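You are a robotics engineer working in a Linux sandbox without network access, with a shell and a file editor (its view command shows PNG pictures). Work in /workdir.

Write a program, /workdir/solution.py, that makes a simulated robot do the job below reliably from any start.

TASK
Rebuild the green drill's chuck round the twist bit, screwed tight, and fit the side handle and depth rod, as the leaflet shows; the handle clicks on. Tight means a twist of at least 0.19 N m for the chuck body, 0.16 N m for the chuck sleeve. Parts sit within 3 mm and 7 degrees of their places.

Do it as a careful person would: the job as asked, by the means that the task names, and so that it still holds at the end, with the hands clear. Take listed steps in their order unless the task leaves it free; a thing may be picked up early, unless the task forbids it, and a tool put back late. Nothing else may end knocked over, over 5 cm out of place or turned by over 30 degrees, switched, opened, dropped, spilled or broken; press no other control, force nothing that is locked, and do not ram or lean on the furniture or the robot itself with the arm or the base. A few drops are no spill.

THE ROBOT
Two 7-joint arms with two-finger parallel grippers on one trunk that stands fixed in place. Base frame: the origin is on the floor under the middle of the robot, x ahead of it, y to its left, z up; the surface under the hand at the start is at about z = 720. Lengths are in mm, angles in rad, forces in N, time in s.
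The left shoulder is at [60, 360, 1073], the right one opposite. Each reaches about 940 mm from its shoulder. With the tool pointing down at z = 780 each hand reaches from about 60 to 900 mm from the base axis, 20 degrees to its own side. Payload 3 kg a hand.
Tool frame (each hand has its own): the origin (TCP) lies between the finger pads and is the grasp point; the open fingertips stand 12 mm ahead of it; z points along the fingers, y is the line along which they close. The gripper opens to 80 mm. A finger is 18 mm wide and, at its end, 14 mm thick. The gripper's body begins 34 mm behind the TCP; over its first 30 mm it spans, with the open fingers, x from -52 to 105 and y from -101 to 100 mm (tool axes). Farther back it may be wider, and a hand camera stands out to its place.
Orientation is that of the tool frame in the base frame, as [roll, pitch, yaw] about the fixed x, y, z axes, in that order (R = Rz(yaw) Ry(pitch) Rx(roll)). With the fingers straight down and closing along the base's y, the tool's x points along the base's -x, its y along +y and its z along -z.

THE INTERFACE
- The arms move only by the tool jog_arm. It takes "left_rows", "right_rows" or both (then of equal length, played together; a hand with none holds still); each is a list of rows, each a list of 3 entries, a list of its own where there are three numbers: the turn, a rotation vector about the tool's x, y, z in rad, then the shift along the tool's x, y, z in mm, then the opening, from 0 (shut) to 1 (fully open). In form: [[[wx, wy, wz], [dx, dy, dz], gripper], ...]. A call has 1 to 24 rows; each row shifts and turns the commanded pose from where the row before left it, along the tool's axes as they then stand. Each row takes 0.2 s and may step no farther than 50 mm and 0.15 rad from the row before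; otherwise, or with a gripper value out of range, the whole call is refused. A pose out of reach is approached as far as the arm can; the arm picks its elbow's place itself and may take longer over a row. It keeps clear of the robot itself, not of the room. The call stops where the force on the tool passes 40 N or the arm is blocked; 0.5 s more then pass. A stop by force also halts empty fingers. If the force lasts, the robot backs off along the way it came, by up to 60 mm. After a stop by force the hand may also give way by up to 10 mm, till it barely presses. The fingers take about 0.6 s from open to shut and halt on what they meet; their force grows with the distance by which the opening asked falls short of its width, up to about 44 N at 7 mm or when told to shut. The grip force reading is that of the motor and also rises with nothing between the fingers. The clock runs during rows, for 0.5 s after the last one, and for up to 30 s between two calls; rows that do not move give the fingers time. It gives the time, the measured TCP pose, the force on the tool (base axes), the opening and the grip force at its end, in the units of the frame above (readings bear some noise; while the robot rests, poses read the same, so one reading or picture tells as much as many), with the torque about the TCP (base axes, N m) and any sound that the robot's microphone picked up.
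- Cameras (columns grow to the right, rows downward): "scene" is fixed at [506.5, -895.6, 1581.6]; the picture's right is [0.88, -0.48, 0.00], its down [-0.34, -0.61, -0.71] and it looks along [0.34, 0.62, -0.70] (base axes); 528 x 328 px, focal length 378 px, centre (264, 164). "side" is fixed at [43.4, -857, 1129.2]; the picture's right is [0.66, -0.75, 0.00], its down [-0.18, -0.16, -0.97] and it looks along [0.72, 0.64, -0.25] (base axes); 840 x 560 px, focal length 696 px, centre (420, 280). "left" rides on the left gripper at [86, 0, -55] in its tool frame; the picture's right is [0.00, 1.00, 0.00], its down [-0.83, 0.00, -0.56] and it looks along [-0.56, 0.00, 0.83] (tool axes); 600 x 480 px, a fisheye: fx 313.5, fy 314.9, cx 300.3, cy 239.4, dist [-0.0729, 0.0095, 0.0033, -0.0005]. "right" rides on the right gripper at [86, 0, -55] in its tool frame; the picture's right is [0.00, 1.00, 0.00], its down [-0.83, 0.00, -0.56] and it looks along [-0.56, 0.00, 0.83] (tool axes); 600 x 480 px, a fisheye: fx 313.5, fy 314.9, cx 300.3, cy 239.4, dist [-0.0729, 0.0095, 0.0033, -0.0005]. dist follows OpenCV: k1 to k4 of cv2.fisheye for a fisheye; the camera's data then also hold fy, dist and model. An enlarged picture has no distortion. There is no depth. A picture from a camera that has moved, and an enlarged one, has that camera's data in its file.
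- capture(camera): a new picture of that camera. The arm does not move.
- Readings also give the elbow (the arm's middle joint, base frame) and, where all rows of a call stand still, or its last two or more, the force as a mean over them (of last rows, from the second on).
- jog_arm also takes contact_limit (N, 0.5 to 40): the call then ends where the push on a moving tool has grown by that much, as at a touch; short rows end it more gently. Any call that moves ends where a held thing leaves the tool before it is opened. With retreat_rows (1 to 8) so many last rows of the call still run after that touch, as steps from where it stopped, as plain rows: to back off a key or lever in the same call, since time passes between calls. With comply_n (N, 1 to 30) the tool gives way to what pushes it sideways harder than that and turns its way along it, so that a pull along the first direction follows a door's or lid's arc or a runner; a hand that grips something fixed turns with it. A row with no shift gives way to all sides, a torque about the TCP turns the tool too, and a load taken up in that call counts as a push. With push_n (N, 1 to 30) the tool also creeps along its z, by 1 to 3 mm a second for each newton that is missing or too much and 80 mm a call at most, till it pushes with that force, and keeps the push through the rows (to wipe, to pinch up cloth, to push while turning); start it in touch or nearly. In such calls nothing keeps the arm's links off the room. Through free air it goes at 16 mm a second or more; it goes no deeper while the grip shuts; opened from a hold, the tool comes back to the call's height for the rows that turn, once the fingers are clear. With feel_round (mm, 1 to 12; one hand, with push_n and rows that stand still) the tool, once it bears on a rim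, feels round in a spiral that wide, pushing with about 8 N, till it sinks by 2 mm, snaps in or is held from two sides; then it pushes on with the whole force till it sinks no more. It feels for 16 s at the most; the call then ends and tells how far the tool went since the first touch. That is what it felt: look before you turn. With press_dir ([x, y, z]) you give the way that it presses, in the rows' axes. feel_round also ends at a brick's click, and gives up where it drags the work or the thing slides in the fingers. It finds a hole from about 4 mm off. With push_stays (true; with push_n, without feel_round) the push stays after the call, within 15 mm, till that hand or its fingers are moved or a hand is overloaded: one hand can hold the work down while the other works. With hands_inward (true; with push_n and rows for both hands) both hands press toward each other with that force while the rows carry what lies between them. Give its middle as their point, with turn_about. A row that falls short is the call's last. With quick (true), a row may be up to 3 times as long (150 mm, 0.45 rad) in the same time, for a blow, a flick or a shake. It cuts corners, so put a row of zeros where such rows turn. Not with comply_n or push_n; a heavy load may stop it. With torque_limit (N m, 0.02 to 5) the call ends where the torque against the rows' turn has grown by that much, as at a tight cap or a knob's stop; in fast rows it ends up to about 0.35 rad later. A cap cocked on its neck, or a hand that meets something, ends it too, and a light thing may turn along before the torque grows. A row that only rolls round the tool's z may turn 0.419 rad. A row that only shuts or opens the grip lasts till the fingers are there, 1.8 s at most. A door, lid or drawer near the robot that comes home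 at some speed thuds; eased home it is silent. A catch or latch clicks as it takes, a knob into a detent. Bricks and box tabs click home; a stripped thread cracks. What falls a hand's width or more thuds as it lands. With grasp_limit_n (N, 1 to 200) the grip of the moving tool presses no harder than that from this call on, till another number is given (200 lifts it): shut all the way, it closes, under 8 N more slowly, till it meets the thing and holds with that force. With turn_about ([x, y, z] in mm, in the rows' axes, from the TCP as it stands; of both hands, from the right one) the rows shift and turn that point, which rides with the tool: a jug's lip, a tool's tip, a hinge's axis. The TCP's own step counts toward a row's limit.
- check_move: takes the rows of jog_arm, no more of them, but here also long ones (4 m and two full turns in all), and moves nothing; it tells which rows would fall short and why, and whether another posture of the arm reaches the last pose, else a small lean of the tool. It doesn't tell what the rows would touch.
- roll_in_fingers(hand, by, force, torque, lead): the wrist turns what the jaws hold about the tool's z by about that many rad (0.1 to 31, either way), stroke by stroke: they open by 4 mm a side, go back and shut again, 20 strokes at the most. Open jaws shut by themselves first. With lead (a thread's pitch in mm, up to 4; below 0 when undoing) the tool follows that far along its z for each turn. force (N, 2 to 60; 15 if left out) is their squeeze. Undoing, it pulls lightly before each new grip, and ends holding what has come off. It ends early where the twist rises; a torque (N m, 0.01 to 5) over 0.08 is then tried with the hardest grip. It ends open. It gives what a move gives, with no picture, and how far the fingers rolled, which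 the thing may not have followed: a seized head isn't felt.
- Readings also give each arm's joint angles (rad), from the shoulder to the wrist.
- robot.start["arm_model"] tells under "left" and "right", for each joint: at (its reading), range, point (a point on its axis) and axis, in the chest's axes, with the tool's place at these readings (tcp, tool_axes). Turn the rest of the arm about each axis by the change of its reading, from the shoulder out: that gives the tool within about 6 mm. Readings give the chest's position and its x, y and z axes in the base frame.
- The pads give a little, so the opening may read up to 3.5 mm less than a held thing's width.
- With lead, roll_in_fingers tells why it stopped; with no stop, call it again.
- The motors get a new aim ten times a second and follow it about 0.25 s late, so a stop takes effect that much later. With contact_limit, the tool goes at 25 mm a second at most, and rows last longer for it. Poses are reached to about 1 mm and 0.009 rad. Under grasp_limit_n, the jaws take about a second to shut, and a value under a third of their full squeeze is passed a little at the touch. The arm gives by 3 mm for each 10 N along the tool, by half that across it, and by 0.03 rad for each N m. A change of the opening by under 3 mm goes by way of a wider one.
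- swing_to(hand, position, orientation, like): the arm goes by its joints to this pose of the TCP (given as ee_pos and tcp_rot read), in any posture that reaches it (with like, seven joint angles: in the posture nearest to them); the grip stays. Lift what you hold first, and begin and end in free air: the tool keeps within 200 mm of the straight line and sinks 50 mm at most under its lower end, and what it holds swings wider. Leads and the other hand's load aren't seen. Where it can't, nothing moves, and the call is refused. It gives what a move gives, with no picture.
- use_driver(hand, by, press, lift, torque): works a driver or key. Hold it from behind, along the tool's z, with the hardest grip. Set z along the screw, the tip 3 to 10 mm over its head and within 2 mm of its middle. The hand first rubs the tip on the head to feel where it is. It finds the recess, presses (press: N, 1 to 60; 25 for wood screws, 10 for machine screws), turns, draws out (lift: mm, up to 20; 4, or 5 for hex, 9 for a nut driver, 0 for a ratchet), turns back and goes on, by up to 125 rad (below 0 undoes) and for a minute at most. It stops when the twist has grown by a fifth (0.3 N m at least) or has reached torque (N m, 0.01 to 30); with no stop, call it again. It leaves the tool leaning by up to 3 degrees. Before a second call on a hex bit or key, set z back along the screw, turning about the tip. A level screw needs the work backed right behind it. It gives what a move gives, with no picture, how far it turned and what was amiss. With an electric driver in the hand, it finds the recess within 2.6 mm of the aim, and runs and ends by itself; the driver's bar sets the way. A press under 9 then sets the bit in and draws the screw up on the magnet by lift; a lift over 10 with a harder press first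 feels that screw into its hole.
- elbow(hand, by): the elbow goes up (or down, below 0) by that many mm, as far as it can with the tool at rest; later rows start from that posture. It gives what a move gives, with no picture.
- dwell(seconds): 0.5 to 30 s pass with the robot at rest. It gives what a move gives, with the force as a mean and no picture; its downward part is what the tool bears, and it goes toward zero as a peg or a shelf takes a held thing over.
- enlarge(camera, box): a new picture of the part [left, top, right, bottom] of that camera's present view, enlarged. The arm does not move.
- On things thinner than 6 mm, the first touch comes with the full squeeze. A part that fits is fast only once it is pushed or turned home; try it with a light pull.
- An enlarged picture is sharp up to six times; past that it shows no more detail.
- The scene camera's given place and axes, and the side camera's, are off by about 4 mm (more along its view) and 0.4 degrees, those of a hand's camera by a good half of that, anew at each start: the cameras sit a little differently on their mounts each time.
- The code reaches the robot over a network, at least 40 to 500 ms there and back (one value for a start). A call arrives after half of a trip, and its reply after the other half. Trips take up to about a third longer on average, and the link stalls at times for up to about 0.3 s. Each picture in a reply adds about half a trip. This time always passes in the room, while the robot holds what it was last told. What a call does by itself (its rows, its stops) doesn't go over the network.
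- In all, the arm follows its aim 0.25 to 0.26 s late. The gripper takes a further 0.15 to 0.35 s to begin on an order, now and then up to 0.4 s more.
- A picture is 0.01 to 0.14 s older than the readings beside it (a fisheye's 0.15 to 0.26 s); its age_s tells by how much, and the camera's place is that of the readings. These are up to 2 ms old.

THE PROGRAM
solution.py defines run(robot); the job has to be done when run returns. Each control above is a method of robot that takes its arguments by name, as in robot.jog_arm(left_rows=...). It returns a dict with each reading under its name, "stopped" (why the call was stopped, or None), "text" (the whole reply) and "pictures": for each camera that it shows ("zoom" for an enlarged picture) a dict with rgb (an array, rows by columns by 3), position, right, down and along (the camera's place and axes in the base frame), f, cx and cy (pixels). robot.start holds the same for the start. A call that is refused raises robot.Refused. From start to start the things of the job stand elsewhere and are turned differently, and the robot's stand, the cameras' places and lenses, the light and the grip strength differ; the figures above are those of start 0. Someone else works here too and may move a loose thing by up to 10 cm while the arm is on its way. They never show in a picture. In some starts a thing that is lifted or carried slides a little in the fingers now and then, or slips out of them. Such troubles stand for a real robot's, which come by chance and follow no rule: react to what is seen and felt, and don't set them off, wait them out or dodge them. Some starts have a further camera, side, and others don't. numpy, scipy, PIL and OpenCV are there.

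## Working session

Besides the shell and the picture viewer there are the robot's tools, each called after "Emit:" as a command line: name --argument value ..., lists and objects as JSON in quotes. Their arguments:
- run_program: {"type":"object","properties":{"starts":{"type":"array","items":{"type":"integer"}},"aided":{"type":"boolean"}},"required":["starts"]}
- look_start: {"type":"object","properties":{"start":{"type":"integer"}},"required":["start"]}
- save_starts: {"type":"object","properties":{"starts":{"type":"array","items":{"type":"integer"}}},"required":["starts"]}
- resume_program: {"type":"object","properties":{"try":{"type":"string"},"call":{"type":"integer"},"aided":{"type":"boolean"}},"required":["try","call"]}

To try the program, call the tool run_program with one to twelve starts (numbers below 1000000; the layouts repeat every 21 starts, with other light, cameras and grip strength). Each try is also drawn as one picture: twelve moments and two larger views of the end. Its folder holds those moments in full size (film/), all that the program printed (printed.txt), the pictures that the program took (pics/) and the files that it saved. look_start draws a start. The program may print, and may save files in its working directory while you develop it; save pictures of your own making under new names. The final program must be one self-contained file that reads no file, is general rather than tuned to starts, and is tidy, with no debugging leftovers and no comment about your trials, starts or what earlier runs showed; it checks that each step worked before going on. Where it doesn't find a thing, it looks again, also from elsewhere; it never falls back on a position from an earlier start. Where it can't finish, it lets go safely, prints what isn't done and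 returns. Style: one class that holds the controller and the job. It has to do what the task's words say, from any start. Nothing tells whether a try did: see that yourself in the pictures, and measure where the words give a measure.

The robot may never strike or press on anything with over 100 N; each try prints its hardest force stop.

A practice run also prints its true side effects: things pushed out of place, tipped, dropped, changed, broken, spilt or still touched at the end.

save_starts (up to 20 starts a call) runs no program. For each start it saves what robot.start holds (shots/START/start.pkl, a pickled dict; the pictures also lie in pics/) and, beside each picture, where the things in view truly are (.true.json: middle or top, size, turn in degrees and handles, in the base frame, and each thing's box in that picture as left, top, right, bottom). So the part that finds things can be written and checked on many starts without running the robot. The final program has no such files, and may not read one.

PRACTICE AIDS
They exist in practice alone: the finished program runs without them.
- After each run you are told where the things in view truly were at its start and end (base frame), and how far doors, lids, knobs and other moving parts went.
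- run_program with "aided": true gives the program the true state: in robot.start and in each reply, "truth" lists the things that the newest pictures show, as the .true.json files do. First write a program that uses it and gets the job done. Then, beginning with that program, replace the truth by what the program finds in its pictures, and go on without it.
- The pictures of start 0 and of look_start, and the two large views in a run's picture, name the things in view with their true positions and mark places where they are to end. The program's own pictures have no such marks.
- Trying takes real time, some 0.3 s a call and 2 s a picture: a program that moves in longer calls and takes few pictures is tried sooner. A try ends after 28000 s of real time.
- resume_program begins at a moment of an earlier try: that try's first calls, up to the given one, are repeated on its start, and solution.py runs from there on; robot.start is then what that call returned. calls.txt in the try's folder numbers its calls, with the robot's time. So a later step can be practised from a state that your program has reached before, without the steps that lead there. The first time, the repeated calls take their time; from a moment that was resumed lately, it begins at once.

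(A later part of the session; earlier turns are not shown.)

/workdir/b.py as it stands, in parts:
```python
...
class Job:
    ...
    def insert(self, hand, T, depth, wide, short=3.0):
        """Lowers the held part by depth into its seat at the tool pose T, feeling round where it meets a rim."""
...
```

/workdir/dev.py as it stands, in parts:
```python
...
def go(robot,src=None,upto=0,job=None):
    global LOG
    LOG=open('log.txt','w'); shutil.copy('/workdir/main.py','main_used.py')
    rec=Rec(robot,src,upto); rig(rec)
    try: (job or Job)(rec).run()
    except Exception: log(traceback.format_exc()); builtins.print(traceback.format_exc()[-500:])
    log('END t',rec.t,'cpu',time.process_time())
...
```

View /workdir/runs/027_start73/film.png

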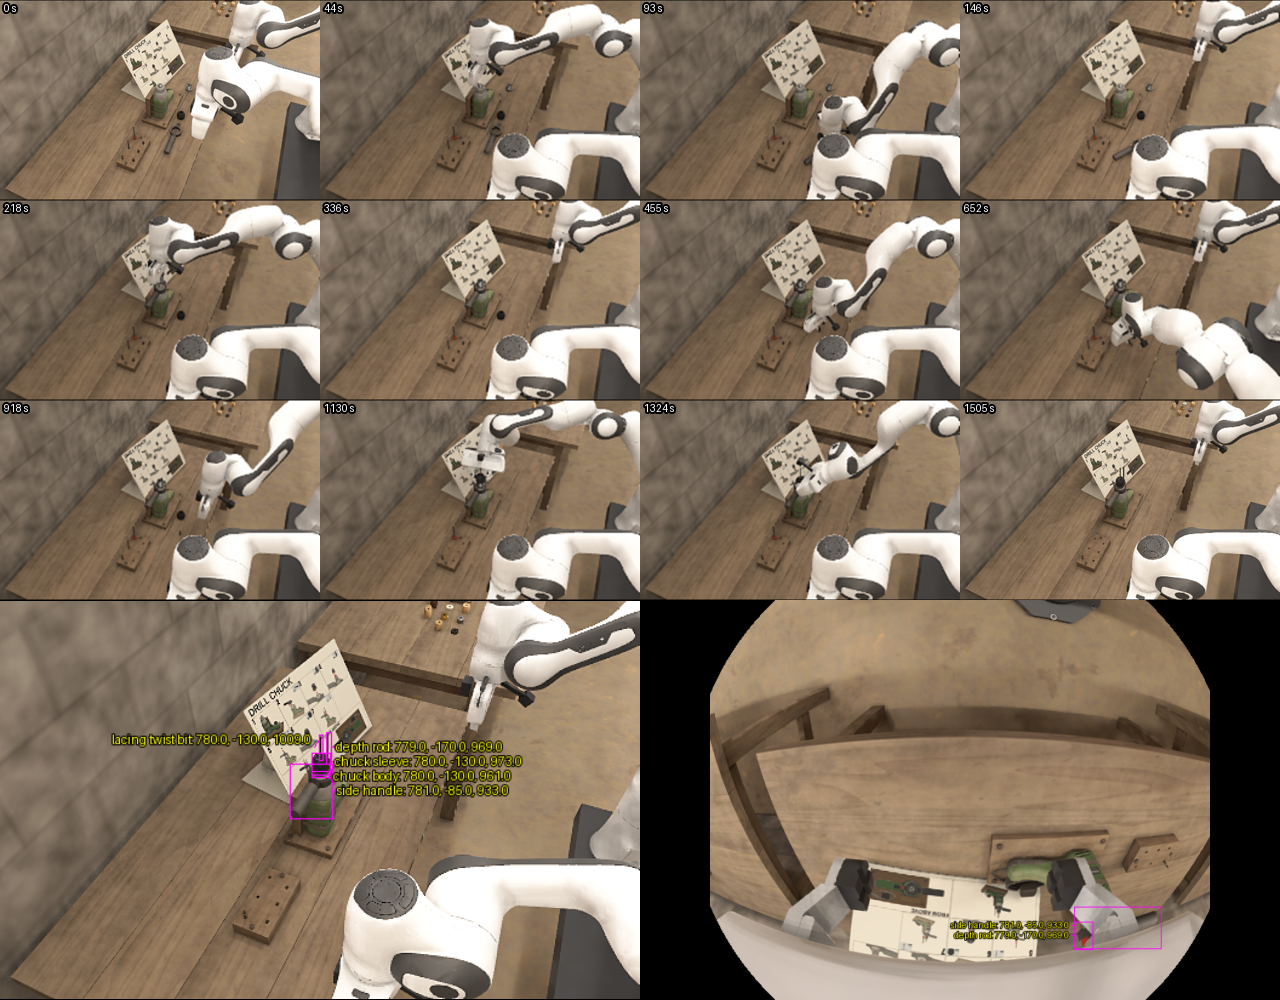

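```bash
cd /workdir && ls runs/027_start61 && tail -48 runs/027_start61/calls.txt | cut -c1-220
```

```text
calls.txt
film
film.png
pics
printed.txt
solution.py
419 934.2 s jog_arm
420 935.4 s jog_arm
421 936.5 s jog_arm
422 939.3 s jog_arm
423 945.9 s jog_arm
424 947.7 s jog_arm
425 954.4 s jog_arm
426 956.4 s jog_arm
427 957.4 s dwell
428 957.5 s enlarge
429 957.8 s enlarge
430 958.0 s enlarge
431 958.1 s enlarge
432 968.8 s jog_arm
433 970.7 s jog_arm
434 972.9 s jog_arm
435 974.0 s jog_arm
436 974.8 s jog_arm
437 975.6 s jog_arm
438 976.4 s jog_arm
439 978.0 s jog_arm
440 979.4 s jog_arm
441 996.2 s jog_arm
442 997.4 s jog_arm
443 1000.0 s jog_arm
444 1006.7 s jog_arm
445 1008.1 s jog_arm
446 1009.1 s dwell
447 1009.2 s enlarge
448 1009.4 s enlarge
449 1009.5 s enlarge
450 1009.6 s enlarge
451 1021.8 s jog_arm
452 1023.3 s jog_arm
453 1025.6 s jog_arm
454 1026.8 s jog_arm
455 1027.5 s jog_arm
456 1028.2 s jog_arm
457 1029.0 s jog_arm
458 1033.6 s jog_arm
459 1035.0 s jog_arm
460 1036.5 s jog_arm
461 1037.7 s jog_arm
462 1038.8 s dwell
463 1038.8 s enlarge
464 1038.9 s enlarge
465 1044.6 s jog_arm
466 1047.3 s swing_to
```

```bash
cd /workdir && ls runs/027_start61/pics | tail -32 | tr '\n' ' '; cat mont.py | head -20
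```

```text
335_zoom.json 335_zoom.png 348_zoom.json 348_zoom.png 355_zoom.json 355_zoom.png 365_zoom.json 365_zoom.png 374_zoom.json 374_zoom.png 464_zoom.json 464_zoom.png 478_zoom.json 478_zoom.png 479_zoom.json 479_zoom.png 480_zoom.json 480_zoom.png 481_zoom.json 481_zoom.png 498_zoom.json 498_zoom.png 499_zoom.json 499_zoom.png 500_zoom.json 500_zoom.png 501_zoom.json 501_zoom.png 515_zoom.json 515_zoom.png 516_zoom.json 516_zoom.png import sys,cv2,numpy as np
out,cols,w=sys.argv[1],int(sys.argv[2]),int(sys.argv[3]); ims=[]
for f in sys.argv[4:]:
    im=cv2.imread(f); h=w; s=min(w/im.shape[1],h/im.shape[0]); im=cv2.resize(im,None,fx=s,fy=s,interpolation=cv2.INTER_AREA)
    c=np.zeros((h,w,3),np.uint8); c[:im.shape[0],:im.shape[1]]=im[:h,:w]; cv2.putText(c,f.split('/')[-1][:-4],(3,14),0,0.45,(0,255,255),1); ims.append(c)
while len(ims)%cols: ims.append(np.zeros_like(ims[0]))
cv2.imwrite(out,np.vstack([np.hstack(ims[i:i+cols]) for i in range(0,len(ims),cols)]))
```

```bash
cd /workdir && P=runs/027_start61/pics; python mont.py tmp/m.png 4 320 $P/{478,479,480,481,498,499,500,501}_zoom.png; cat $P/479_zoom.json | tr -d ' \n' | cut -c1-400; echo; cat $P/499_zoom.json | tr -d ' \n' | cut -c1-400
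```

```text
{"position":[719.6,-364.1,1112.5],"right":[-0.9668,-0.2555,-0.003],"down":[-0.1351,0.5013,0.8546],"along":[-0.2168,0.8267,-0.5192],"f":876.6,"cx":302.6,"cy":122.8,"age_s":0.187}

{"position":[655.4,-371.5,1111.4],"right":[-1.0,0.0005,0.0001],"down":[0.0004,0.5128,0.8585],"along":[0.0004,0.8585,-0.5128],"f":882.9,"cx":304.4,"cy":126.4,"age_s":0.199}
```

View /workdir/tmp/m.png

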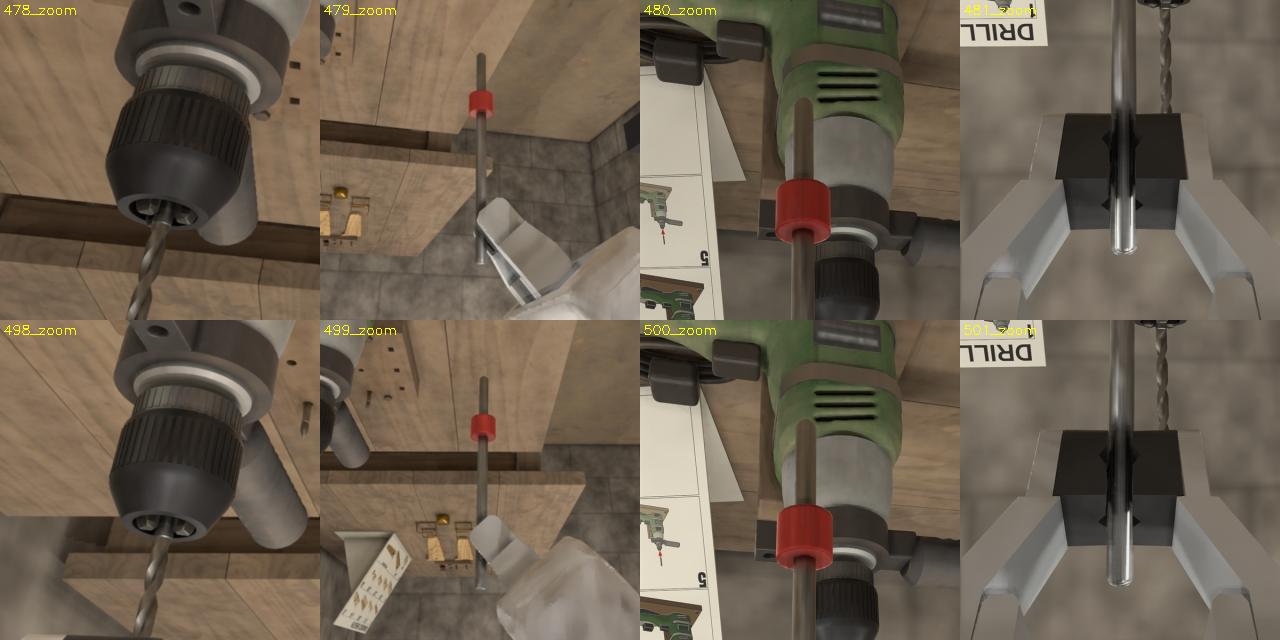

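```bash
cd /workdir && grep -H "does not go in" runs/0{19,20,21,22,23,24,25,26}*/log.txt | cut -c1-120; for r in runs/02[2-6]*; do echo "$r $(grep -A400 'plan depth rod' $r/log.txt | grep -E 'insert' | grep -c feel_round)"; done | tr '\n' ';'
```

```text
runs/019_start2/log.txt:>>> 394 Trouble: the twist bit does not go in
runs/019_start2/log.txt:>>> 412 Trouble: the twist bit does not go in
runs/019_start2/log.txt:GIVEUP fit_bit the twist bit does not go in
runs/019_start2/log.txt:>>> 440 Trouble: the chuck sleeve does not go in
runs/023_start1/log.txt:>>> 331 Trouble: the twist bit does not go in.
runs/023_start20/log.txt:>>> 496 Trouble: the depth rod does not go in.
runs/022_start25 0;runs/022_start4 0;runs/023_start1 0;runs/023_start10 0;runs/023_start13 0;runs/023_start16 0;runs/023_start20 1;runs/023_start4 3;runs/025_start44 0;runs/025_start49 0;runs/025_start50 0;runs/025_start51 0;runs/025_start57 0;runs/025_start59 0;runs/026_start45 0;runs/026_start47 0;runs/026_start48 0;runs/026_start54 0;grep: runs/020*/log.txt: No such file or directory
grep: runs/024*/log.txt: No such file or directory
```

```bash
cd /workdir && grep -n "" runs/023_start20/log.txt | awk -F: '{print}' | grep -B32 -A28 "496 Trouble" | cut -d: -f2- | cut -c1-260
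```

```text
#464 t=1084.2 turn<screw  right=10 torque_limit=0.13 p=[776.0 -30.4 973.2] F=[0.0 -3.2 0.2] Mz=-0.03 w=42.2  stopped in row 6: the torque grew by the amount asked; the commanded pose is now the measured one
#465 t=1085.2 grip<tighten  right=1 grasp_limit_n=200 p=[776.0 -30.4 973.2] F=[3.7 0.2 0.3] Mz=0.04 w=42.2  
#466 t=1086.5 tighten<screw  right=3 p=[776.0 -30.2 973.2] F=[-0.6 -1.5 0.0] Mz=0.25 w=42.2  
#467 t=1087.9 tighten<screw  right=3 p=[776.1 -30.1 973.2] F=[3.4 -1.3 0.7] Mz=0.42 w=42.2  
#468 t=1089.2 tighten<screw  right=3 p=[775.9 -30.1 973.2] F=[3.4 -0.6 -0.7] Mz=0.47 w=42.2  
#469 t=1090.6 grip<screw  right=1 grasp_limit_n=200 p=[774.8 -30.1 973.5] F=[-0.7 -0.4 -0.3] Mz=0.04 w=60.1  
#470 t=1092.3 lift<screw  right=5 p=[774.8 -29.7 1008.0] F=[0.1 0.3 0.0] Mz=0.02 w=60.1  
  fit 472 sits SLEEVE [780.04 -29.52 955.68] yaw-0.0 tilt0.3 share=0.93 err[0.1 0.5 0.7] true yaw176.0 tilt0 z[955.0, 991.0]
  plan depth rod left grip 3 at [824. 173. 835. -30. -17.   0. -60.] to [ 777.  -70. 1017.   12.  -33.    0.   20.] True 0.40 0.55 cpu8.3
#473 t=1108.7 travel<park  right=24 p=[621.9 -187.7 1038.5] F=[-0.1 -0.9 0.4] Mz=0.0 w=60.1 cpu9.1 
#474 t=1114.2 travel<park  right=24 p=[482.0 -380.5 1036.3] F=[-0.5 0.2 -0.7] Mz=-0.02 w=60.1  
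#475 t=1119.1 park<travel swing_to hand=right p=[479.7 -380.5 1033.2] F=[0.7 -0.3 -0.3] Mz=-0.01 w=60.1  
#476 t=1124.9 travel<take  left=22 p=[823.9 172.8 848.1] F=[-0.3 -0.8 0.0] Mz=-0.01 w=27.6  
#477 t=1126.3 take<fetch  left=3 cl=5 p=[825.0 173.2 836.6] F=[-0.2 -0.2 0.8] Mz=0.0 w=27.6  
#478 t=1127.6 grip<take  left=1 grasp_limit_n=200 p=[824.9 173.2 836.7] F=[0.2 0.3 0.0] Mz=0.03 w=5.4  
#479 t=1130.6 fetch<fit_rod  left=11 p=[824.7 172.6 878.7] F=[0.1 -1.5 0.6] Mz=0.04 w=5.4  
#480 t=1137.0 travel<hover  left=24 p=[654.2 -9.6 1027.8] F=[-0.3 0.3 -0.2] Mz=-0.04 w=5.4  
#481 t=1139.4 travel<hover  left=8 p=[652.7 -69.8 1062.1] F=[0.1 -0.4 -0.6] Mz=0.0 w=5.4  
#482 t=1144.9 travel<side_views  right=23 p=[779.7 -300.7 1052.0] F=[0.0 -0.3 -0.2] Mz=-0.01 w=80.0  
  fit 484 side_views SLEEVE [780.18 -29.54 955.34] yaw-0.0 tilt0.0 share=0.79 err[0.2 0.5 0.3] true yaw176.0 tilt0 z[955.0, 991.0]
  fit 487 check_hold ROD [657.35 -68.33 949.34] yaw-160.3 tilt1.2 share=0.69 err[ 1.1  0.3 -1.2] true yaw-10.0 tilt0 z[951.0, 1076.0]
  fit 487 check_hold ROD [657.56 -68.27 949.82] yaw-160.3 tilt1.5 share=0.73 err[ 1.   0.2 -0.7] true yaw-10.0 tilt0 z[951.0, 1076.0]
  fit 487 check_hold ROD [657.56 -68.27 949.82] yaw-160.3 tilt1.5 share=0.73 err[ 1.   0.2 -0.7] true yaw-10.0 tilt0 z[951.0, 1076.0]
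#488 t=1155.6 travel<park  right=23 p=[480.1 -380.9 1034.0] F=[-0.1 -0.1 -0.5] Mz=-0.02 w=80.0 cpu2.3 
#489 t=1158.1 travel<hover  left=5 p=[777.2 -70.0 1064.6] F=[0.5 -0.1 -0.2] Mz=-0.01 w=5.4  
#490 t=1159.2 settle<insert  left=2 p=[778.0 -70.0 1054.3] F=[-0.3 0.0 -0.6] Mz=-0.03 w=5.4  
#491 t=1160.2 settle<insert  left=1 p=[777.7 -69.9 1052.8] F=[0.1 -0.9 -0.8] Mz=-0.01 w=5.4  
#492 t=1161.1 settle<insert  left=1 p=[777.1 -71.4 1053.8] F=[0.0 -0.6 -0.6] Mz=0.01 w=5.4  
#493 t=1162.1 settle<insert  left=1 p=[777.0 -70.4 1053.8] F=[-0.5 -0.5 -0.1] Mz=-0.01 w=5.4  
#494 t=1163.8 insert<fit_rod  left=19 cl=3 p=[777.0 -70.3 1047.6] F=[0.7 -0.8 1.2] Mz=0.01 w=5.4  stopped in row 5: CONTACT
#495 t=1165.3 press<insert  left=4 push_n=8 p=[776.5 -70.8 1047.5] F=[-1.0 0.2 6.9] Mz=0.0 w=5.4  
#496 t=1182.3 press<insert  left=4 push_n=8 feel_round=3 p=[776.3 -73.5 1046.1] F=[0.7 2.4 8.0] Mz=-0.03 w=5.4  the left tool went since the first touch: [-0.5 -2.8 -1.4]
>>> 496 Trouble: the depth rod does not go in.
#497 t=1183.6 back_off  left=3 cl=15 p=[775.2 -74.3 1054.8] F=[1.3 0.6 0.1] Mz=0.0 w=5.4  
#498 t=1186.1 travel<hover  left=5 p=[653.8 -68.3 1063.7] F=[-1.2 -0.2 -0.1] Mz=0.02 w=5.3  
#499 t=1192.2 travel<side_views  right=23 p=[780.3 -301.7 1053.1] F=[-0.2 -0.8 -0.4] Mz=0.0 w=80.0  
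  fit 501 side_views SLEEVE [779.86 -29.54 955.37] yaw-0.0 tilt0.0 share=0.76 err[-0.1  0.5  0.4] true yaw176.0 tilt0 z[955.0, 991.0]
  fit 504 check_hold ROD [655.68 -66.8  952.69] yaw-150.2 tilt0.4 share=0.64 err[ 0.8  0.8 -0.8] true yaw7.0 tilt1 z[954.0, 1079.0]
  fit 504 check_hold ROD [655.31 -67.01 952.8 ] yaw-150.4 tilt1.0 share=0.64 err[ 1.4  1.2 -0.7] true yaw7.0 tilt1 z[954.0, 1079.0]
  fit 504 check_hold ROD [655.31 -67.01 952.8 ] yaw-150.4 tilt1.0 share=0.64 err[ 1.4  1.2 -0.7] true yaw7.0 tilt1 z[954.0, 1079.0]
#505 t=1202.6 travel<park  right=23 p=[480.6 -379.7 1034.5] F=[0.3 0.9 0.1] Mz=-0.02 w=80.0 cpu1.9 
#506 t=1204.8 travel<hover  left=5 p=[777.2 -71.4 1063.4] F=[0.0 -0.2 -0.3] Mz=-0.01 w=5.3  
#507 t=1206.0 settle<insert  left=2 p=[777.0 -70.2 1052.1] F=[0.1 -0.1 -0.1] Mz=-0.01 w=5.3  
#508 t=1206.9 settle<insert  left=1 p=[777.9 -70.3 1052.2] F=[0.4 0.6 -0.9] Mz=0.06 w=5.3  
#509 t=1211.8 insert<fit_rod  left=19 cl=3 p=[778.0 -70.5 1016.6] F=[0.1 0.0 2.0] Mz=-0.02 w=5.3  stopped in row 19: CONTACT
#510 t=1213.3 press<fit_rod  left=4 push_n=10 p=[777.7 -70.9 1016.4] F=[0.3 1.0 10.3] Mz=-0.01 w=5.3  
#511 t=1215.1 grip<let_go  left=1 grasp_limit_n=200 p=[777.2 -71.1 1016.0] F=[0.0 -0.1 0.1] Mz=0.04 w=22.5  
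#512 t=1216.4 lift<let_go  left=3 p=[778.1 -70.6 1029.6] F=[0.8 -0.3 -0.5] Mz=-0.01 w=22.5  
  fit 515 sits ROD [779.96 -69.85 905.59] yaw-150.5 tilt0.1 share=0.92 err[ 0.9  0.2 -0.9] true yaw7.0 tilt0 z[906.0, 1031.0]
#516 t=1225.3 travel<park  left=22 p=[481.3 380.2 1037.5] F=[0.2 0.3 -0.1] Mz=0.0 w=22.5 cpu1.7 
#517 t=1227.5 park<finish swing_to hand=left p=[480.1 379.8 1033.7] F=[-0.5 -0.2 0.7] Mz=0.01 w=22.5  
>>> 517 The chuck is rebuilt and tight; the side handle and the depth rod are on.
END t 1227.5 cpu 204.947760233
```

```bash
cd /workdir && cat > solution.py <<'EOF'
import sys; sys.path.insert(0,'/workdir')
import dev, e2
def run(robot): dev.go(robot)
EOF
du -sh runs; df -h /workdir | tail -1
```

```text
3.6G	runs
/dev/vda        252G  5.4G   76G   7% /
```

Emit:
run_program --starts '[63,74,77,60,64,68,69,71]' --aided true

```text
start 63: the program ran to its end; ended at 1473 s after 572 calls; force stops 0; side effects: none; picture: runs/028_start63/film.png
truly, at the start (base frame, mm): chuck jaw middle [775.0, 181.0, 761.0], turned -90.0 degrees; chuck jaw middle [775.0, 131.0, 761.0], turned -90.0 degrees; chuck jaw middle [775.0, 81.0, 761.0], turned -90.0 degrees; lacing twist bit middle [825.0, 130.0, 772.0], turned -90.0 degrees; depth rod middle [825.0, 70.0, 787.0], turned -90.0 degrees; side handle middle [673.0, -37.0, 735.0], turned -134.0 degrees; chuck body middle [820.0, -442.0, 736.0], turned 166.0 degrees; chuck sleeve middle [703.0, -510.0, 738.0], turned -21.0 degrees; spare burr middle [825.0, 190.0, 756.0], turned -90.0 degrees
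truly, at the end (base frame, mm): chuck jaw middle [781.0, -122.0, 978.0], turned 82.0 degrees; chuck jaw middle [773.0, -133.0, 978.0], turned -157.0 degrees; chuck jaw middle [787.0, -135.0, 978.0], turned -37.0 degrees; lacing twist bit middle [780.0, -129.0, 1009.0], turned -58.0 degrees; depth rod middle [781.0, -169.0, 969.0], turned -29.0 degrees; side handle middle [779.0, -85.0, 933.0], turned -89.0 degrees; chuck body middle [780.0, -130.0, 961.0], turned -157.0 degrees; chuck sleeve middle [780.0, -130.0, 973.0], turned -178.0 degrees
#32 t=0 Trouble: the side handle is not where it was.
#86 t=187.3 Trouble: the chuck body slipped out of the fingers.
#105 t=232.5 Trouble: the chuck body slipped out of the fingers.
#247 t=575.5 Trouble: the chuck jaw does not come between the fingers.
#331 t=813.0 Trouble: the chuck jaw does not come between the fingers.
#572 t=1473.0 The chuck is rebuilt and tight; the side handle and the depth rod are on.

start 74: the program ran to its end; ended at 1347 s after 528 calls; force stops 0; side effects: none; picture: runs/028_start74/film.png
truly, at the start (base frame, mm): chuck jaw middle [775.0, 181.0, 761.0], turned -90.0 degrees; chuck jaw middle [775.0, 131.0, 761.0], turned -90.0 degrees; chuck jaw middle [775.0, 81.0, 761.0], turned -90.0 degrees; lacing twist bit middle [825.0, 130.0, 772.0], turned -90.0 degrees; depth rod middle [825.0, 70.0, 787.0], turned -90.0 degrees; side handle middle [686.0, 201.0, 735.0], turned 80.0 degrees; chuck body middle [625.0, -143.0, 736.0], turned 52.0 degrees; chuck sleeve middle [701.0, -424.0, 738.0], turned -42.0 degrees; spare burr middle [825.0, 190.0, 756.0], turned -90.0 degrees
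truly, at the end (base frame, mm): lacing twist bit middle [780.0, -130.0, 1009.0], turned -60.0 degrees; depth rod middle [783.0, -170.0, 969.0], turned 2.0 degrees; side handle middle [777.0, -85.0, 933.0], turned -86.0 degrees; chuck body middle [780.0, -130.0, 961.0], turned 52.0 degrees; chuck sleeve middle [780.0, -130.0, 973.0], turned 48.0 degrees
#33 t=0 Trouble: the side handle is not where it was.
#140 t=338.4 Trouble: the chuck jaw slipped out of the fingers.
#303 t=769.2 Trouble: the chuck sleeve slipped out of the fingers.
#431 t=1088.4 Trouble: the depth rod slipped out of the fingers.
#460 t=1173.5 Trouble: the depth rod had to be moved into the open.
#482 t=1226.5 Trouble: the depth rod slipped out of the fingers.
#528 t=1346.4 The chuck is rebuilt and tight; the side handle and the depth rod are on.

start 77: the program ran to its end; ended at 955 s after 436 calls; force stops 0; side effects: none; picture: runs/028_start77/film.png
truly, at the start (base frame, mm): chuck jaw middle [775.0, 181.0, 761.0], turned -90.0 degrees; chuck jaw middle [775.0, 131.0, 761.0], turned -90.0 degrees; chuck jaw middle [775.0, 81.0, 761.0], turned -90.0 degrees; lacing twist bit middle [825.0, 130.0, 772.0], turned -90.0 degrees; depth rod middle [825.0, 70.0, 787.0], turned -90.0 degrees; side handle middle [689.0, 27.0, 735.0], turned 86.0 degrees; chuck body middle [740.0, -367.0, 736.0], turned 119.0 degrees; chuck sleeve middle [596.0, -234.0, 738.0], turned -113.0 degrees; spare burr middle [825.0, 190.0, 756.0], turned -90.0 degrees
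truly, at the end (base frame, mm): chuck jaw middle [780.0, -122.0, 978.0], turned 87.0 degrees; chuck jaw middle [773.0, -134.0, 978.0], turned -150.0 degrees; chuck jaw middle [787.0, -134.0, 978.0], turned -31.0 degrees; lacing twist bit middle [780.0, -130.0, 1009.0], turned -62.0 degrees; depth rod middle [779.0, -170.0, 969.0], turned -30.0 degrees; side handle middle [781.0, -85.0, 933.0], turned -91.0 degrees; chuck body middle [780.0, -130.0, 961.0], turned 89.0 degrees; chuck sleeve middle [780.0, -130.0, 973.0], turned -164.0 degrees
#281 t=596.0 Trouble: the twist bit does not stay in its place.
#436 t=955.1 The chuck is rebuilt and tight; the side handle and the depth rod are on.

start 60: the program ran to its end; ended at 1468 s after 589 calls; force stops 0; side effects: none; picture: runs/028_start60/film.png
truly, at the start (base frame, mm): chuck jaw middle [775.0, 181.0, 761.0], turned -90.0 degrees; chuck jaw middle [775.0, 131.0, 761.0], turned -90.0 degrees; chuck jaw middle [775.0, 81.0, 761.0], turned -90.0 degrees; lacing twist bit middle [825.0, 130.0, 772.0], turned -90.0 degrees; depth rod middle [825.0, 70.0, 787.0], turned -90.0 degrees; side handle middle [688.0, 287.0, 735.0], turned 92.0 degrees; chuck body middle [614.0, -34.0, 736.0], turned 1.0 degrees; chuck sleeve middle [674.0, -278.0, 738.0], turned 107.0 degrees; spare burr middle [825.0, 190.0, 756.0], turned -90.0 degrees
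truly, at the end (base frame, mm): chuck jaw middle [784.0, -123.0, 978.0], turned 60.0 degrees; chuck jaw middle [771.0, -130.0, 978.0], turned -179.0 degrees; chuck jaw middle [784.0, -137.0, 978.0], turned -60.0 degrees; lacing twist bit middle [780.0, -130.0, 1009.0], turned -50.0 degrees; depth rod middle [781.0, -170.0, 969.0], turned -21.0 degrees; side handle middle [779.0, -85.0, 933.0], turned -89.0 degrees; chuck body middle [780.0, -130.0, 961.0], turned -60.0 degrees; chuck sleeve middle [780.0, -130.0, 973.0], turned -113.0 degrees
#81 t=168.6 Trouble: the chuck body slipped out of the fingers.
#213 t=470.2 Trouble: the chuck jaw does not come between the fingers.
#287 t=650.8 Trouble: the chuck jaw slipped out of the fingers.
#312 t=720.5 Trouble: the chuck jaw had to be moved into the open.
#348 t=820.5 Trouble: the chuck jaw slipped out of the fingers.
#566 t=1409.7 Trouble: the depth rod does not go in.
#589 t=1468.0 The chuck is rebuilt and tight; the side handle and the depth rod are on.

start 64: the program ran to its end; ended at 947 s after 410 calls; force stops 0; side effects: none; picture: runs/028_start64/film.png
truly, at the start (base frame, mm): chuck jaw middle [775.0, 281.0, 761.0], turned -90.0 degrees; chuck jaw middle [775.0, 231.0, 761.0], turned -90.0 degrees; chuck jaw middle [775.0, 181.0, 761.0], turned -90.0 degrees; lacing twist bit middle [825.0, 230.0, 772.0], turned -90.0 degrees; depth rod middle [825.0, 170.0, 787.0], turned -90.0 degrees; side handle middle [691.0, 372.0, 735.0], turned 16.0 degrees; chuck body middle [726.0, -301.0, 736.0], turned 74.0 degrees; chuck sleeve middle [637.0, -168.0, 738.0], turned -172.0 degrees
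truly, at the end (base frame, mm): chuck jaw middle [783.0, -22.0, 978.0], turned 69.0 degrees; chuck jaw middle [772.0, -31.0, 978.0], turned -171.0 degrees; chuck jaw middle [785.0, -36.0, 978.0], turned -52.0 degrees; lacing twist bit middle [780.0, -30.0, 1009.0], turned -32.0 degrees; depth rod middle [780.0, -70.0, 969.0], turned -21.0 degrees; side handle middle [781.0, 15.0, 933.0], turned -91.0 degrees; chuck body middle [780.0, -30.0, 961.0], turned 68.0 degrees; chuck sleeve middle [780.0, -30.0, 974.0], turned -173.0 degrees
#410 t=946.8 The chuck is rebuilt and tight; the side handle and the depth rod are on.

start 68: the program ran to its end; ended at 1076 s after 421 calls; force stops 0; side effects: none; picture: runs/028_start68/film.png
truly, at the start (base frame, mm): chuck jaw middle [775.0, 181.0, 761.0], turned -90.0 degrees; chuck jaw middle [775.0, 131.0, 761.0], turned -90.0 degrees; chuck jaw middle [775.0, 81.0, 761.0], turned -90.0 degrees; lacing twist bit middle [825.0, 130.0, 772.0], turned -90.0 degrees; depth rod middle [825.0, 70.0, 787.0], turned -90.0 degrees; side handle middle [696.0, 10.0, 735.0], turned 3.0 degrees; chuck body middle [698.0, -118.0, 736.0], turned -122.0 degrees; chuck sleeve middle [705.0, -438.0, 738.0], turned 64.0 degrees
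truly, at the end (base frame, mm): chuck jaw middle [788.0, -129.0, 978.0], turned 8.0 degrees; chuck jaw middle [775.0, -123.0, 978.0], turned 128.0 degrees; chuck jaw middle [777.0, -138.0, 978.0], turned -112.0 degrees; lacing twist bit middle [780.0, -131.0, 1009.0], turned -64.0 degrees; depth rod middle [780.0, -170.0, 969.0], turned -28.0 degrees; side handle middle [781.0, -85.0, 933.0], turned -91.0 degrees; chuck body middle [780.0, -130.0, 961.0], turned -112.0 degrees; chuck sleeve middle [780.0, -130.0, 973.0], turned -108.0 degrees
#421 t=1075.6 The chuck is rebuilt and tight; the side handle and the depth rod are on.

start 69: the program ran to its end; ended at 875 s after 381 calls; force stops 0; side effects: none; picture: runs/028_start69/film.png
truly, at the start (base frame, mm): chuck jaw middle [775.0, 181.0, 761.0], turned -90.0 degrees; chuck jaw middle [775.0, 131.0, 761.0], turned -90.0 degrees; chuck jaw middle [775.0, 81.0, 761.0], turned -90.0 degrees; lacing twist bit middle [825.0, 130.0, 772.0], turned -90.0 degrees; depth rod middle [825.0, 70.0, 787.0], turned -90.0 degrees; side handle middle [666.0, 61.0, 735.0], turned 60.0 degrees; chuck body middle [847.0, -344.0, 736.0], turned -97.0 degrees; chuck sleeve middle [634.0, -140.0, 738.0], turned -134.0 degrees
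truly, at the end (base frame, mm): chuck jaw middle [788.0, -131.0, 978.0], turned -6.0 degrees; chuck jaw middle [776.0, -122.0, 978.0], turned 115.0 degrees; chuck jaw middle [775.0, -137.0, 978.0], turned -125.0 degrees; lacing twist bit middle [780.0, -130.0, 1009.0], turned -55.0 degrees; depth rod middle [780.0, -169.0, 969.0], turned -29.0 degrees; side handle middle [780.0, -85.0, 933.0], turned -89.0 degrees; chuck body middle [780.0, -130.0, 961.0], turned -5.0 degrees; chuck sleeve middle [780.0, -130.0, 973.0], turned -130.0 degrees
#381 t=874.9 The chuck is rebuilt and tight; the side handle and the depth rod are on.

start 71: the program ran to its end; ended at 1590 s after 582 calls; force stops 0; side effects: none; picture: runs/028_start71/film.png
truly, at the start (base frame, mm): chuck jaw middle [775.0, 281.0, 761.0], turned -90.0 degrees; chuck jaw middle [775.0, 231.0, 761.0], turned -90.0 degrees; chuck jaw middle [775.0, 181.0, 761.0], turned -90.0 degrees; lacing twist bit middle [825.0, 230.0, 772.0], turned -90.0 degrees; depth rod middle [825.0, 170.0, 787.0], turned -90.0 degrees; side handle middle [678.0, 208.0, 735.0], turned 63.0 degrees; chuck body middle [823.0, -383.0, 736.0], turned -3.0 degrees; chuck sleeve middle [698.0, 23.0, 738.0], turned -74.0 degrees
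truly, at the end (base frame, mm): chuck jaw middle [779.0, -22.0, 978.0], turned 101.0 degrees; chuck jaw middle [774.0, -36.0, 978.0], turned -139.0 degrees; chuck jaw middle [788.0, -33.0, 978.0], turned -19.0 degrees; lacing twist bit middle [779.0, -30.0, 1009.0], turned -39.0 degrees; depth rod middle [781.0, -70.0, 969.0], turned -23.0 degrees; side handle middle [779.0, 15.0, 933.0], turned -89.0 degrees; chuck body middle [780.0, -30.0, 961.0], turned -19.0 degrees; chuck sleeve middle [780.0, -30.0, 973.0], turned -91.0 degrees
#150 t=351.9 Trouble: the chuck jaw slipped out of the fingers.
#181 t=474.8 Trouble: the chuck jaw had to be drawn into the open.
#198 t=552.1 Trouble: the chuck jaw had to be drawn into the open.
#221 t=618.5 Trouble: the chuck jaw had to be moved into the open.
#324 t=923.7 Trouble: the chuck jaw slipped out of the fingers.
#421 t=1201.6 Trouble: the chuck sleeve slipped out of the fingers.
#582 t=1589.5 The chuck is rebuilt and tight; the side handle and the depth rod are on.
```

```bash
cd /workdir; grep -n "plan side handle" runs/028_start74/log.txt | head; sed -n '/plan side handle/,/plan chuck body/p' runs/028_start74/log.txt | cut -c1-230 | tail -42; grep -h "sits HANDLE" runs/02[3-8]*/log.txt | sed -E 's/.*(yaw[-0-9.]+ tilt).*(true yaw[-0-9.]+).*/\1 \2/' | tr '\n' ';'
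```

```text
21:  plan side handle left grip 7 at [695. 243. 736.   0.   0.   0. -50.] to [577.  83. 736.   0.   0.   0. -10.] False 0.75 1.97 cpu3.0
31:  plan side handle right grip 4 at [634. 212. 736.  21. -13.   0. 238.] to [ 780. -128.  934.  -25.   -0.    0.   90.] True 1.90 0.78 cpu1.1
  plan side handle left grip 7 at [695. 243. 736.   0.   0.   0. -50.] to [577.  83. 736.   0.   0.   0. -10.] False 0.75 1.97 cpu3.0
#29 t=60.8 travel<park  right=14 p=[480.0 -381.0 1034.2] F=[-0.1 0.6 -0.4] Mz=0.02 w=79.5 cpu5.7 
#30 t=64.6 travel<take  left=13 p=[691.5 243.2 765.5] F=[-0.1 -0.8 -0.8] Mz=-0.01 w=79.6  
  fit 33 take HANDLE [683.73 237.49 719.95] yaw86.3 tilt0.0 share=0.15 err[68.8 17.3 -0.1] true yaw58.0 tilt0 z[720.0, 750.0]
>>> 33 Trouble: the side handle is not where it was.
#34 t=68.5 grip<back_off  left=1 grasp_limit_n=200 p=[691.6 243.3 765.9] F=[1.0 -0.3 0.0] Mz=0.03 w=79.6  
#35 t=71.9 travel<look_over  left=11 p=[589.1 198.7 934.3] F=[-0.2 -0.3 0.2] Mz=0.0 w=0.0  
#38 t=82.4 travel<near_views  left=6 p=[614.3 178.3 805.8] F=[0.5 -0.4 -0.3] Mz=-0.04 w=80.1 cpu6.6 
#42 t=89.5 travel<near_views  left=18 p=[615.8 179.3 807.5] F=[0.7 -0.1 -0.2] Mz=0.02 w=80.1  
  fit 45 <genexpr> HANDLE [635.16 213.04 719.69] yaw58.4 tilt0.0 share=0.88 err[-0.5 -0.5 -0.4] true yaw58.0 tilt0 z[720.0, 750.0]
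  plan side handle right grip 4 at [634. 212. 736.  21. -13.   0. 238.] to [ 780. -128.  934.  -25.   -0.    0.   90.] True 1.90 0.78 cpu1.1
#46 t=100.6 travel<park  left=18 p=[478.1 378.4 1034.5] F=[-0.4 0.5 -0.4] Mz=0.03 w=80.1 cpu4.3 
#47 t=106.9 travel<take  right=24 p=[549.7 -108.4 912.3] F=[0.1 0.1 0.4] Mz=-0.01 w=79.5  
#48 t=112.6 travel<take  right=24 p=[631.1 206.7 771.6] F=[-0.6 -0.1 -0.9] Mz=-0.02 w=79.5  
#49 t=114.1 travel<take  right=3 p=[632.5 213.1 769.4] F=[0.2 0.1 0.6] Mz=0.01 w=79.5  
  fit 52 take HANDLE [635.24 213.55 719.47] yaw58.4 tilt0.0 share=0.92 err[-0.5  0.  -0.6] true yaw58.0 tilt0 z[720.0, 750.0]
#53 t=118.3 settle<take  right=1 cl=8 p=[634.7 212.0 767.9] F=[0.6 -0.9 -0.2] Mz=-0.01 w=79.5  
#54 t=120.5 take<fetch  right=7 cl=5 p=[633.5 212.1 736.6] F=[-0.9 -0.3 -0.3] Mz=0.01 w=79.5  
#55 t=122.4 grip<take  right=1 grasp_limit_n=200 p=[633.6 212.1 736.8] F=[0.7 -0.2 -0.1] Mz=0.03 w=57.4  
#56 t=124.2 fetch<fit_handle  right=5 p=[633.0 211.2 780.9] F=[0.0 0.1 -1.1] Mz=0.0 w=57.4  
  fit 59 refit_hold HANDLE [634.08 212.77 763.38] yaw57.8 tilt0.8 share=0.91 err[-1.   0.7 -1.1] true yaw59.0 tilt0 z[764.0, 795.0]
#60 t=133.7 travel<carry  right=24 p=[650.4 -23.4 954.0] F=[0.9 0.1 -0.6] Mz=0.01 w=57.4  
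#61 t=138.5 travel<carry  right=20 p=[780.8 -128.8 987.4] F=[0.3 0.1 -1.3] Mz=0.01 w=57.4  
#62 t=140.5 settle<insert  right=6 cl=8 p=[780.4 -127.6 959.8] F=[-0.1 0.3 -1.4] Mz=-0.02 w=57.4  
#63 t=142.5 insert<fit_handle  right=14 cl=3 p=[780.3 -126.5 952.4] F=[-0.4 1.0 -1.7] Mz=-0.01 w=57.4  stopped in row 6: CONTACT
#64 t=144.1 press<insert  right=4 push_n=8 p=[780.1 -127.0 946.7] F=[-5.6 -1.3 6.5] Mz=-0.05 w=57.4  
#65 t=152.2 press<insert  right=4 push_n=8 feel_round=3 p=[779.9 -128.4 938.2] F=[-0.7 0.2 -0.3] Mz=-0.01 w=57.4  the right tool went since the first touch: [-0.3 -1.3 -8.2] | stopped in row 4: it sank and bears again or is held f
#66 t=153.8 press<fit_handle  right=4 push_n=15 p=[779.9 -128.5 934.8] F=[-0.7 -0.8 12.1] Mz=0.03 w=57.4  heard: snap
#67 t=156.0 grip<let_go  right=1 grasp_limit_n=200 p=[779.9 -128.5 934.6] F=[0.1 0.3 0.0] Mz=0.01 w=77.4  
#68 t=158.0 lift<let_go  right=6 p=[779.6 -128.0 972.2] F=[0.0 -0.6 0.1] Mz=-0.02 w=77.4  
  fit 71 sits HANDLE [ 779.92 -130.09  919.  ] yaw-86.8 tilt0.2 share=0.62 err[0.4 0.1 0.8] true yaw-86.0 tilt0 z[918.0, 948.0]
  plan chuck body right grip 0 at [ 626. -143.  747.    0.    0.    0.   -0.] to [ 780. -130.  976.    0.    0.    0.   -0.] True 0.38 0.23 cpu6.8
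yaw-89.9 tilt true yaw-90.0;yaw-91.1 tilt true yaw-91.0;yaw-89.6 tilt true yaw-90.0;yaw-90.9 tilt true yaw-91.0;yaw-90.5 tilt true yaw-91.0;yaw-88.7 tilt true yaw-89.0;yaw-90.0 tilt true yaw-90.0;yaw-90.2 tilt true yaw-90.0;yaw-90.7 tilt true yaw-90.0;yaw-88.2 tilt true yaw-88.0;yaw-91.1 tilt true yaw-91.0;yaw-89.5 tilt true yaw-90.0;yaw-90.1 tilt true yaw-90.0;yaw-88.2 tilt true yaw-89.0;yaw-88.2 tilt true yaw-88.0;yaw-88.8 tilt true yaw-89.0;yaw-88.9 tilt true yaw-89.0;yaw-90.7 tilt true yaw-91.0;yaw-91.1 tilt true yaw-91.0;yaw-89.3 tilt true yaw-89.0;yaw-89.4 tilt true yaw-89.0;yaw-86.8 tilt true yaw-86.0;yaw-90.8 tilt true yaw-91.0;
```

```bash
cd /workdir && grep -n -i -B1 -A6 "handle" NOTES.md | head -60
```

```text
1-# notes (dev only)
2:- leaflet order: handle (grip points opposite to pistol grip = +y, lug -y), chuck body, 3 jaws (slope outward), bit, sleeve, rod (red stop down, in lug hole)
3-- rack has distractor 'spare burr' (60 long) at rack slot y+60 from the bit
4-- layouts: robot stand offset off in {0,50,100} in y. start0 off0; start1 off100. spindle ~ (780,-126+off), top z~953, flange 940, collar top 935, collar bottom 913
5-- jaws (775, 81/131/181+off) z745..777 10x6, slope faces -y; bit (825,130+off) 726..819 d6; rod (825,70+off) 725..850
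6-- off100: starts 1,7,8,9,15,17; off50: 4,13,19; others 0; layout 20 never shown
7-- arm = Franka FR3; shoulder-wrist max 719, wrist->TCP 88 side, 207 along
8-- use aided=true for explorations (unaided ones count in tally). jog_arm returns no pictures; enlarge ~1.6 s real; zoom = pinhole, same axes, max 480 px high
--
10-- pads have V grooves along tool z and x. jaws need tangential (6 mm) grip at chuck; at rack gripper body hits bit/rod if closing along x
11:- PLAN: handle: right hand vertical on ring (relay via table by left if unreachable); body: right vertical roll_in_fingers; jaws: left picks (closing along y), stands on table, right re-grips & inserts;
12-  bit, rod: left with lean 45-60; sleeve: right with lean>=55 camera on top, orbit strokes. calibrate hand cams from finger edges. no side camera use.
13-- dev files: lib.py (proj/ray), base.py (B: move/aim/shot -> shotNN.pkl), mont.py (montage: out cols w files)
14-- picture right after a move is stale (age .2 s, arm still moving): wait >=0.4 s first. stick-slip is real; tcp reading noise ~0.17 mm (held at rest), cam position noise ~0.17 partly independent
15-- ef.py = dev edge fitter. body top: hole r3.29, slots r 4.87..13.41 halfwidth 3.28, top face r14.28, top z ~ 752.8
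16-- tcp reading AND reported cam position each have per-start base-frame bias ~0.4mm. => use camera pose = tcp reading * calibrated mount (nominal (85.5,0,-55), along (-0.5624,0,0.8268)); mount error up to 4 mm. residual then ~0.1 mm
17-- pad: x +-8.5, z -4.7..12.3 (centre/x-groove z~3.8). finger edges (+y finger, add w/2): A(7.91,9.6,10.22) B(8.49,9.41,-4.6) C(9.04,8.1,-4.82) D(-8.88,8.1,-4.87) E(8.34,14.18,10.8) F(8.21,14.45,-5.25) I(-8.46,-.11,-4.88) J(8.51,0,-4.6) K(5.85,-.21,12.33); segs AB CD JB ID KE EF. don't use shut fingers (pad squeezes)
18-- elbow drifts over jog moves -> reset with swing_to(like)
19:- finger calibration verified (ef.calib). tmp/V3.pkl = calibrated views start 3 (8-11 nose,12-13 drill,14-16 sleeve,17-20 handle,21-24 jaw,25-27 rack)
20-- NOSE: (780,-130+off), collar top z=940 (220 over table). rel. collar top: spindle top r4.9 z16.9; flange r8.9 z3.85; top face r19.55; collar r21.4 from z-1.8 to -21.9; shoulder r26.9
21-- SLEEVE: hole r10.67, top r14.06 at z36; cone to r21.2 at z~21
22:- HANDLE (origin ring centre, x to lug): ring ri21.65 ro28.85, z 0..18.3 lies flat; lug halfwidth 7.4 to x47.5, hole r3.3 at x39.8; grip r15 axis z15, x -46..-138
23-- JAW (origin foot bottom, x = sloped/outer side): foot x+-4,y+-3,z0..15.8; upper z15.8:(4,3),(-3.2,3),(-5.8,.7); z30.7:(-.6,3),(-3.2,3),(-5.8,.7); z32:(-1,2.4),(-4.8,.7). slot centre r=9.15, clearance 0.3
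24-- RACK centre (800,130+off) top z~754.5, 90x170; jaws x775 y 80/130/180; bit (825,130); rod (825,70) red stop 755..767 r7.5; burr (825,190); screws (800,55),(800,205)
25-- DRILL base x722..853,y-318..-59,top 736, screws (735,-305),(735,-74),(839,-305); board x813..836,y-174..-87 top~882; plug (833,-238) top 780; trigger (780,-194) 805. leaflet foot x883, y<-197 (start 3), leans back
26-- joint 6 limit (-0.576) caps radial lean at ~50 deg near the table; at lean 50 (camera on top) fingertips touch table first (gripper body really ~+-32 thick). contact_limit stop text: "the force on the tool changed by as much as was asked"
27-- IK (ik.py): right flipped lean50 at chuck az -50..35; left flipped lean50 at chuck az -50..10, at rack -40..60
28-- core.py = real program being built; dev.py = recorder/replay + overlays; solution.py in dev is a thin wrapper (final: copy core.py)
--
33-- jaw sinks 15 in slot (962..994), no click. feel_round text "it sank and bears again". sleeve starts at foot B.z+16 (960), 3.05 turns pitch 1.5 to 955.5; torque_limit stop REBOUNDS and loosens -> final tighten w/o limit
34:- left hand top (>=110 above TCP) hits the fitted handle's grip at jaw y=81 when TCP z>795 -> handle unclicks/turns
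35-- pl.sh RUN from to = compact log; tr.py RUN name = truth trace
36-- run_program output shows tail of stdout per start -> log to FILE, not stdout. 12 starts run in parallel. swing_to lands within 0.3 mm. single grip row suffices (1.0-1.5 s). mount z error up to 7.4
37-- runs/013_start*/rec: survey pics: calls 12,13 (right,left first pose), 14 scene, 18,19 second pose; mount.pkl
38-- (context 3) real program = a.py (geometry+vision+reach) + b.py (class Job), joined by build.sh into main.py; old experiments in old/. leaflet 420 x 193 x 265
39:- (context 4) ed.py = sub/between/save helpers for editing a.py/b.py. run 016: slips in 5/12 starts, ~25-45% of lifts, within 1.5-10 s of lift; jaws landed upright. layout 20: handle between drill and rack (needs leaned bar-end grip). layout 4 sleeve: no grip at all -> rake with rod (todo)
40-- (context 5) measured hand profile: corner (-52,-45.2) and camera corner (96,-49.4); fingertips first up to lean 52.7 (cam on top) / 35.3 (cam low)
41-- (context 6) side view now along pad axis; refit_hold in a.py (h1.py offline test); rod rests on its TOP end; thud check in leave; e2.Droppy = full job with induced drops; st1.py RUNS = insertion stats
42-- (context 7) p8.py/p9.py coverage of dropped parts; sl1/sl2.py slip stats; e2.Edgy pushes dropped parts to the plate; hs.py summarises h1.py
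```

```bash
cd /workdir && for r in runs/02[3-8]*/log.txt; do echo "== ${r:5:11} $(grep -E 'refit_hold HANDLE|check_hold HANDLE' $r | tail -1 | sed -E 's/.*(yaw[-0-9.]+) tilt([0-9.]+).*(true yaw[-0-9.]+).*/\1 \3/') -> $(grep 'sits HANDLE' $r | tail -1 | sed -E 's/.*(yaw[-0-9.]+) tilt.*(true yaw[-0-9.]+).*/\1 \2/') $(grep -E 'insert<fit_handle|press<insert|press<fit_handle' $r | awk '/insert<fit_handle/{f=1} f{print} /press<fit_handle/{exit}' | sed -E 's/.*(insert<fit|press<ins|press<fit).*p=\[([-0-9.]+) ([-0-9.]+) ([0-9.]+)\].*w=[0-9.]+(.*)/\2,\3,\4\5/' | sed -E 's/ +stopped in row [0-9]+: CONTACT//; s/ +the (left|right) tool went.*(heard.*)/ FR \2/; s/ +the (left|right) tool.*/ FR/; s/ +heard://' | tr '\n' '|')"; done | cut -c1-200
```

```text
== 023_start1/ yaw-117.1 true yaw-118.0 -> yaw-89.9 true yaw-90.0 779.7,-30.3,941.5|779.9,-30.4,933.9 snap|
== 023_start10 yaw-120.4 true yaw-120.0 -> yaw-91.1 true yaw-91.0 779.7,-131.1,953.9|779.7,-130.8,940.7  |779.8,-130.4,934.0 snap|
== 023_start13 yaw106.9 true yaw107.0 -> yaw-89.6 true yaw-90.0 780.8,-80.4,949.9|780.1,-80.5,936.4  |780.1,-80.5,933.9 snap|
== 023_start16 yaw105.2 true yaw105.0 -> yaw-90.9 true yaw-91.0 782.0,-128.4,955.2|780.7,-127.9,953.5  |780.0,-128.0,934.4 FR snap | stopped in row 4: it sank and bears again or is held from two sides
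== 023_start20 yaw12.7 true yaw13.0 -> yaw-90.5 true yaw-91.0 779.6,-29.5,951.4|779.5,-29.4,937.8  |779.9,-29.5,934.3 snap|
== 023_start4/ yaw-120.0 true yaw-120.0 -> yaw-88.7 true yaw-89.0 780.6,-79.1,952.5|780.0,-79.2,940.0  |780.1,-79.6,933.5 snap|
== 025_start44 yaw-120.0 true yaw-120.0 -> yaw-90.0 true yaw-90.0 779.4,-130.0,948.0|779.4,-130.0,935.8  |780.0,-130.2,934.7 snap|
== 025_start49 yaw-121.4 true yaw-121.0 -> yaw-90.2 true yaw-90.0 780.1,-29.5,940.7|780.2,-29.2,933.8 snap|
== 025_start50 yaw-120.3 true yaw-120.0 -> yaw-90.7 true yaw-90.0 779.7,-29.7,952.0|780.1,-30.1,938.8  |780.1,-29.6,933.6 snap|
== 025_start51 yaw51.1 true yaw51.0 -> yaw-88.2 true yaw-88.0 779.8,-30.2,934.4 snap |heard: snap | stopped in row 15: the force on the tool changed by as much as was asked; the commanded pose now lie
== 025_start57 yaw-91.1 true yaw-91.0 -> yaw-91.1 true yaw-91.0 780.0,-30.5,938.2|779.7,-30.4,933.8 snap|
== 025_start59 yaw-120.3 true yaw-120.0 ->  
== 026_start45 yaw122.5 true yaw122.0 -> yaw-89.5 true yaw-90.0 780.1,-130.6,951.8|780.4,-130.4,939.0  |780.2,-130.1,933.9 snap|
== 026_start47 yaw3.2 true yaw3.0 -> yaw-90.1 true yaw-90.0 780.1,-128.4,934.4 snap |heard: snap | stopped in row 15: the force on the tool changed by as much as was asked; the commanded pose now lies
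== 026_start48 yaw60.1 true yaw60.0 -> yaw-88.2 true yaw-89.0 779.9,-130.4,933.1 snap |heard: snap | stopped in row 15: the force on the tool changed by as much as was asked; the commanded pose now li
== 026_start54 yaw126.5 true yaw128.0 -> yaw-88.2 true yaw-88.0 779.7,-130.7,935.7|780.0,-130.7,934.1 snap|
== 028_start60 yaw-120.1 true yaw-120.0 -> yaw-88.8 true yaw-89.0 779.8,-129.5,936.2|780.0,-130.0,934.7 snap|
== 028_start63 yaw-106.6 true yaw-107.0 -> yaw-88.9 true yaw-89.0 781.0,-130.7,952.6|780.9,-130.9,943.2  |780.5,-130.9,934.0 snap|
== 028_start64 yaw-121.2 true yaw-120.0 -> yaw-90.7 true yaw-91.0 780.0,-30.4,935.1|779.6,-30.4,933.9 snap|
== 028_start68 yaw2.3 true yaw2.0 -> yaw-91.1 true yaw-91.0 780.6,-128.6,935.9|780.1,-128.5,934.0 snap|
== 028_start69 yaw58.7 true yaw59.0 -> yaw-89.3 true yaw-89.0 779.6,-130.9,935.7|779.6,-130.7,934.5 snap|
== 028_start71 yaw-119.5 true yaw-120.0 -> yaw-89.4 true yaw-89.0 779.3,-30.3,955.4|779.9,-29.4,949.4  |780.1,-29.7,934.3 FR snap | stopped in row 4: it sank and bears again or is held from two sides;
== 028_start74 yaw57.8 true yaw59.0 -> yaw-86.8 true yaw-86.0 780.3,-126.5,952.4|780.1,-127.0,946.7  |779.9,-128.4,938.2 FR|779.9,-128.5,934.8 snap|
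== 028_start77 yaw-119.8 true yaw-120.0 -> yaw-90.8 true yaw-91.0 779.2,-130.9,951.3|779.4,-131.0,937.9  |779.8,-131.0,932.6 snap|
```

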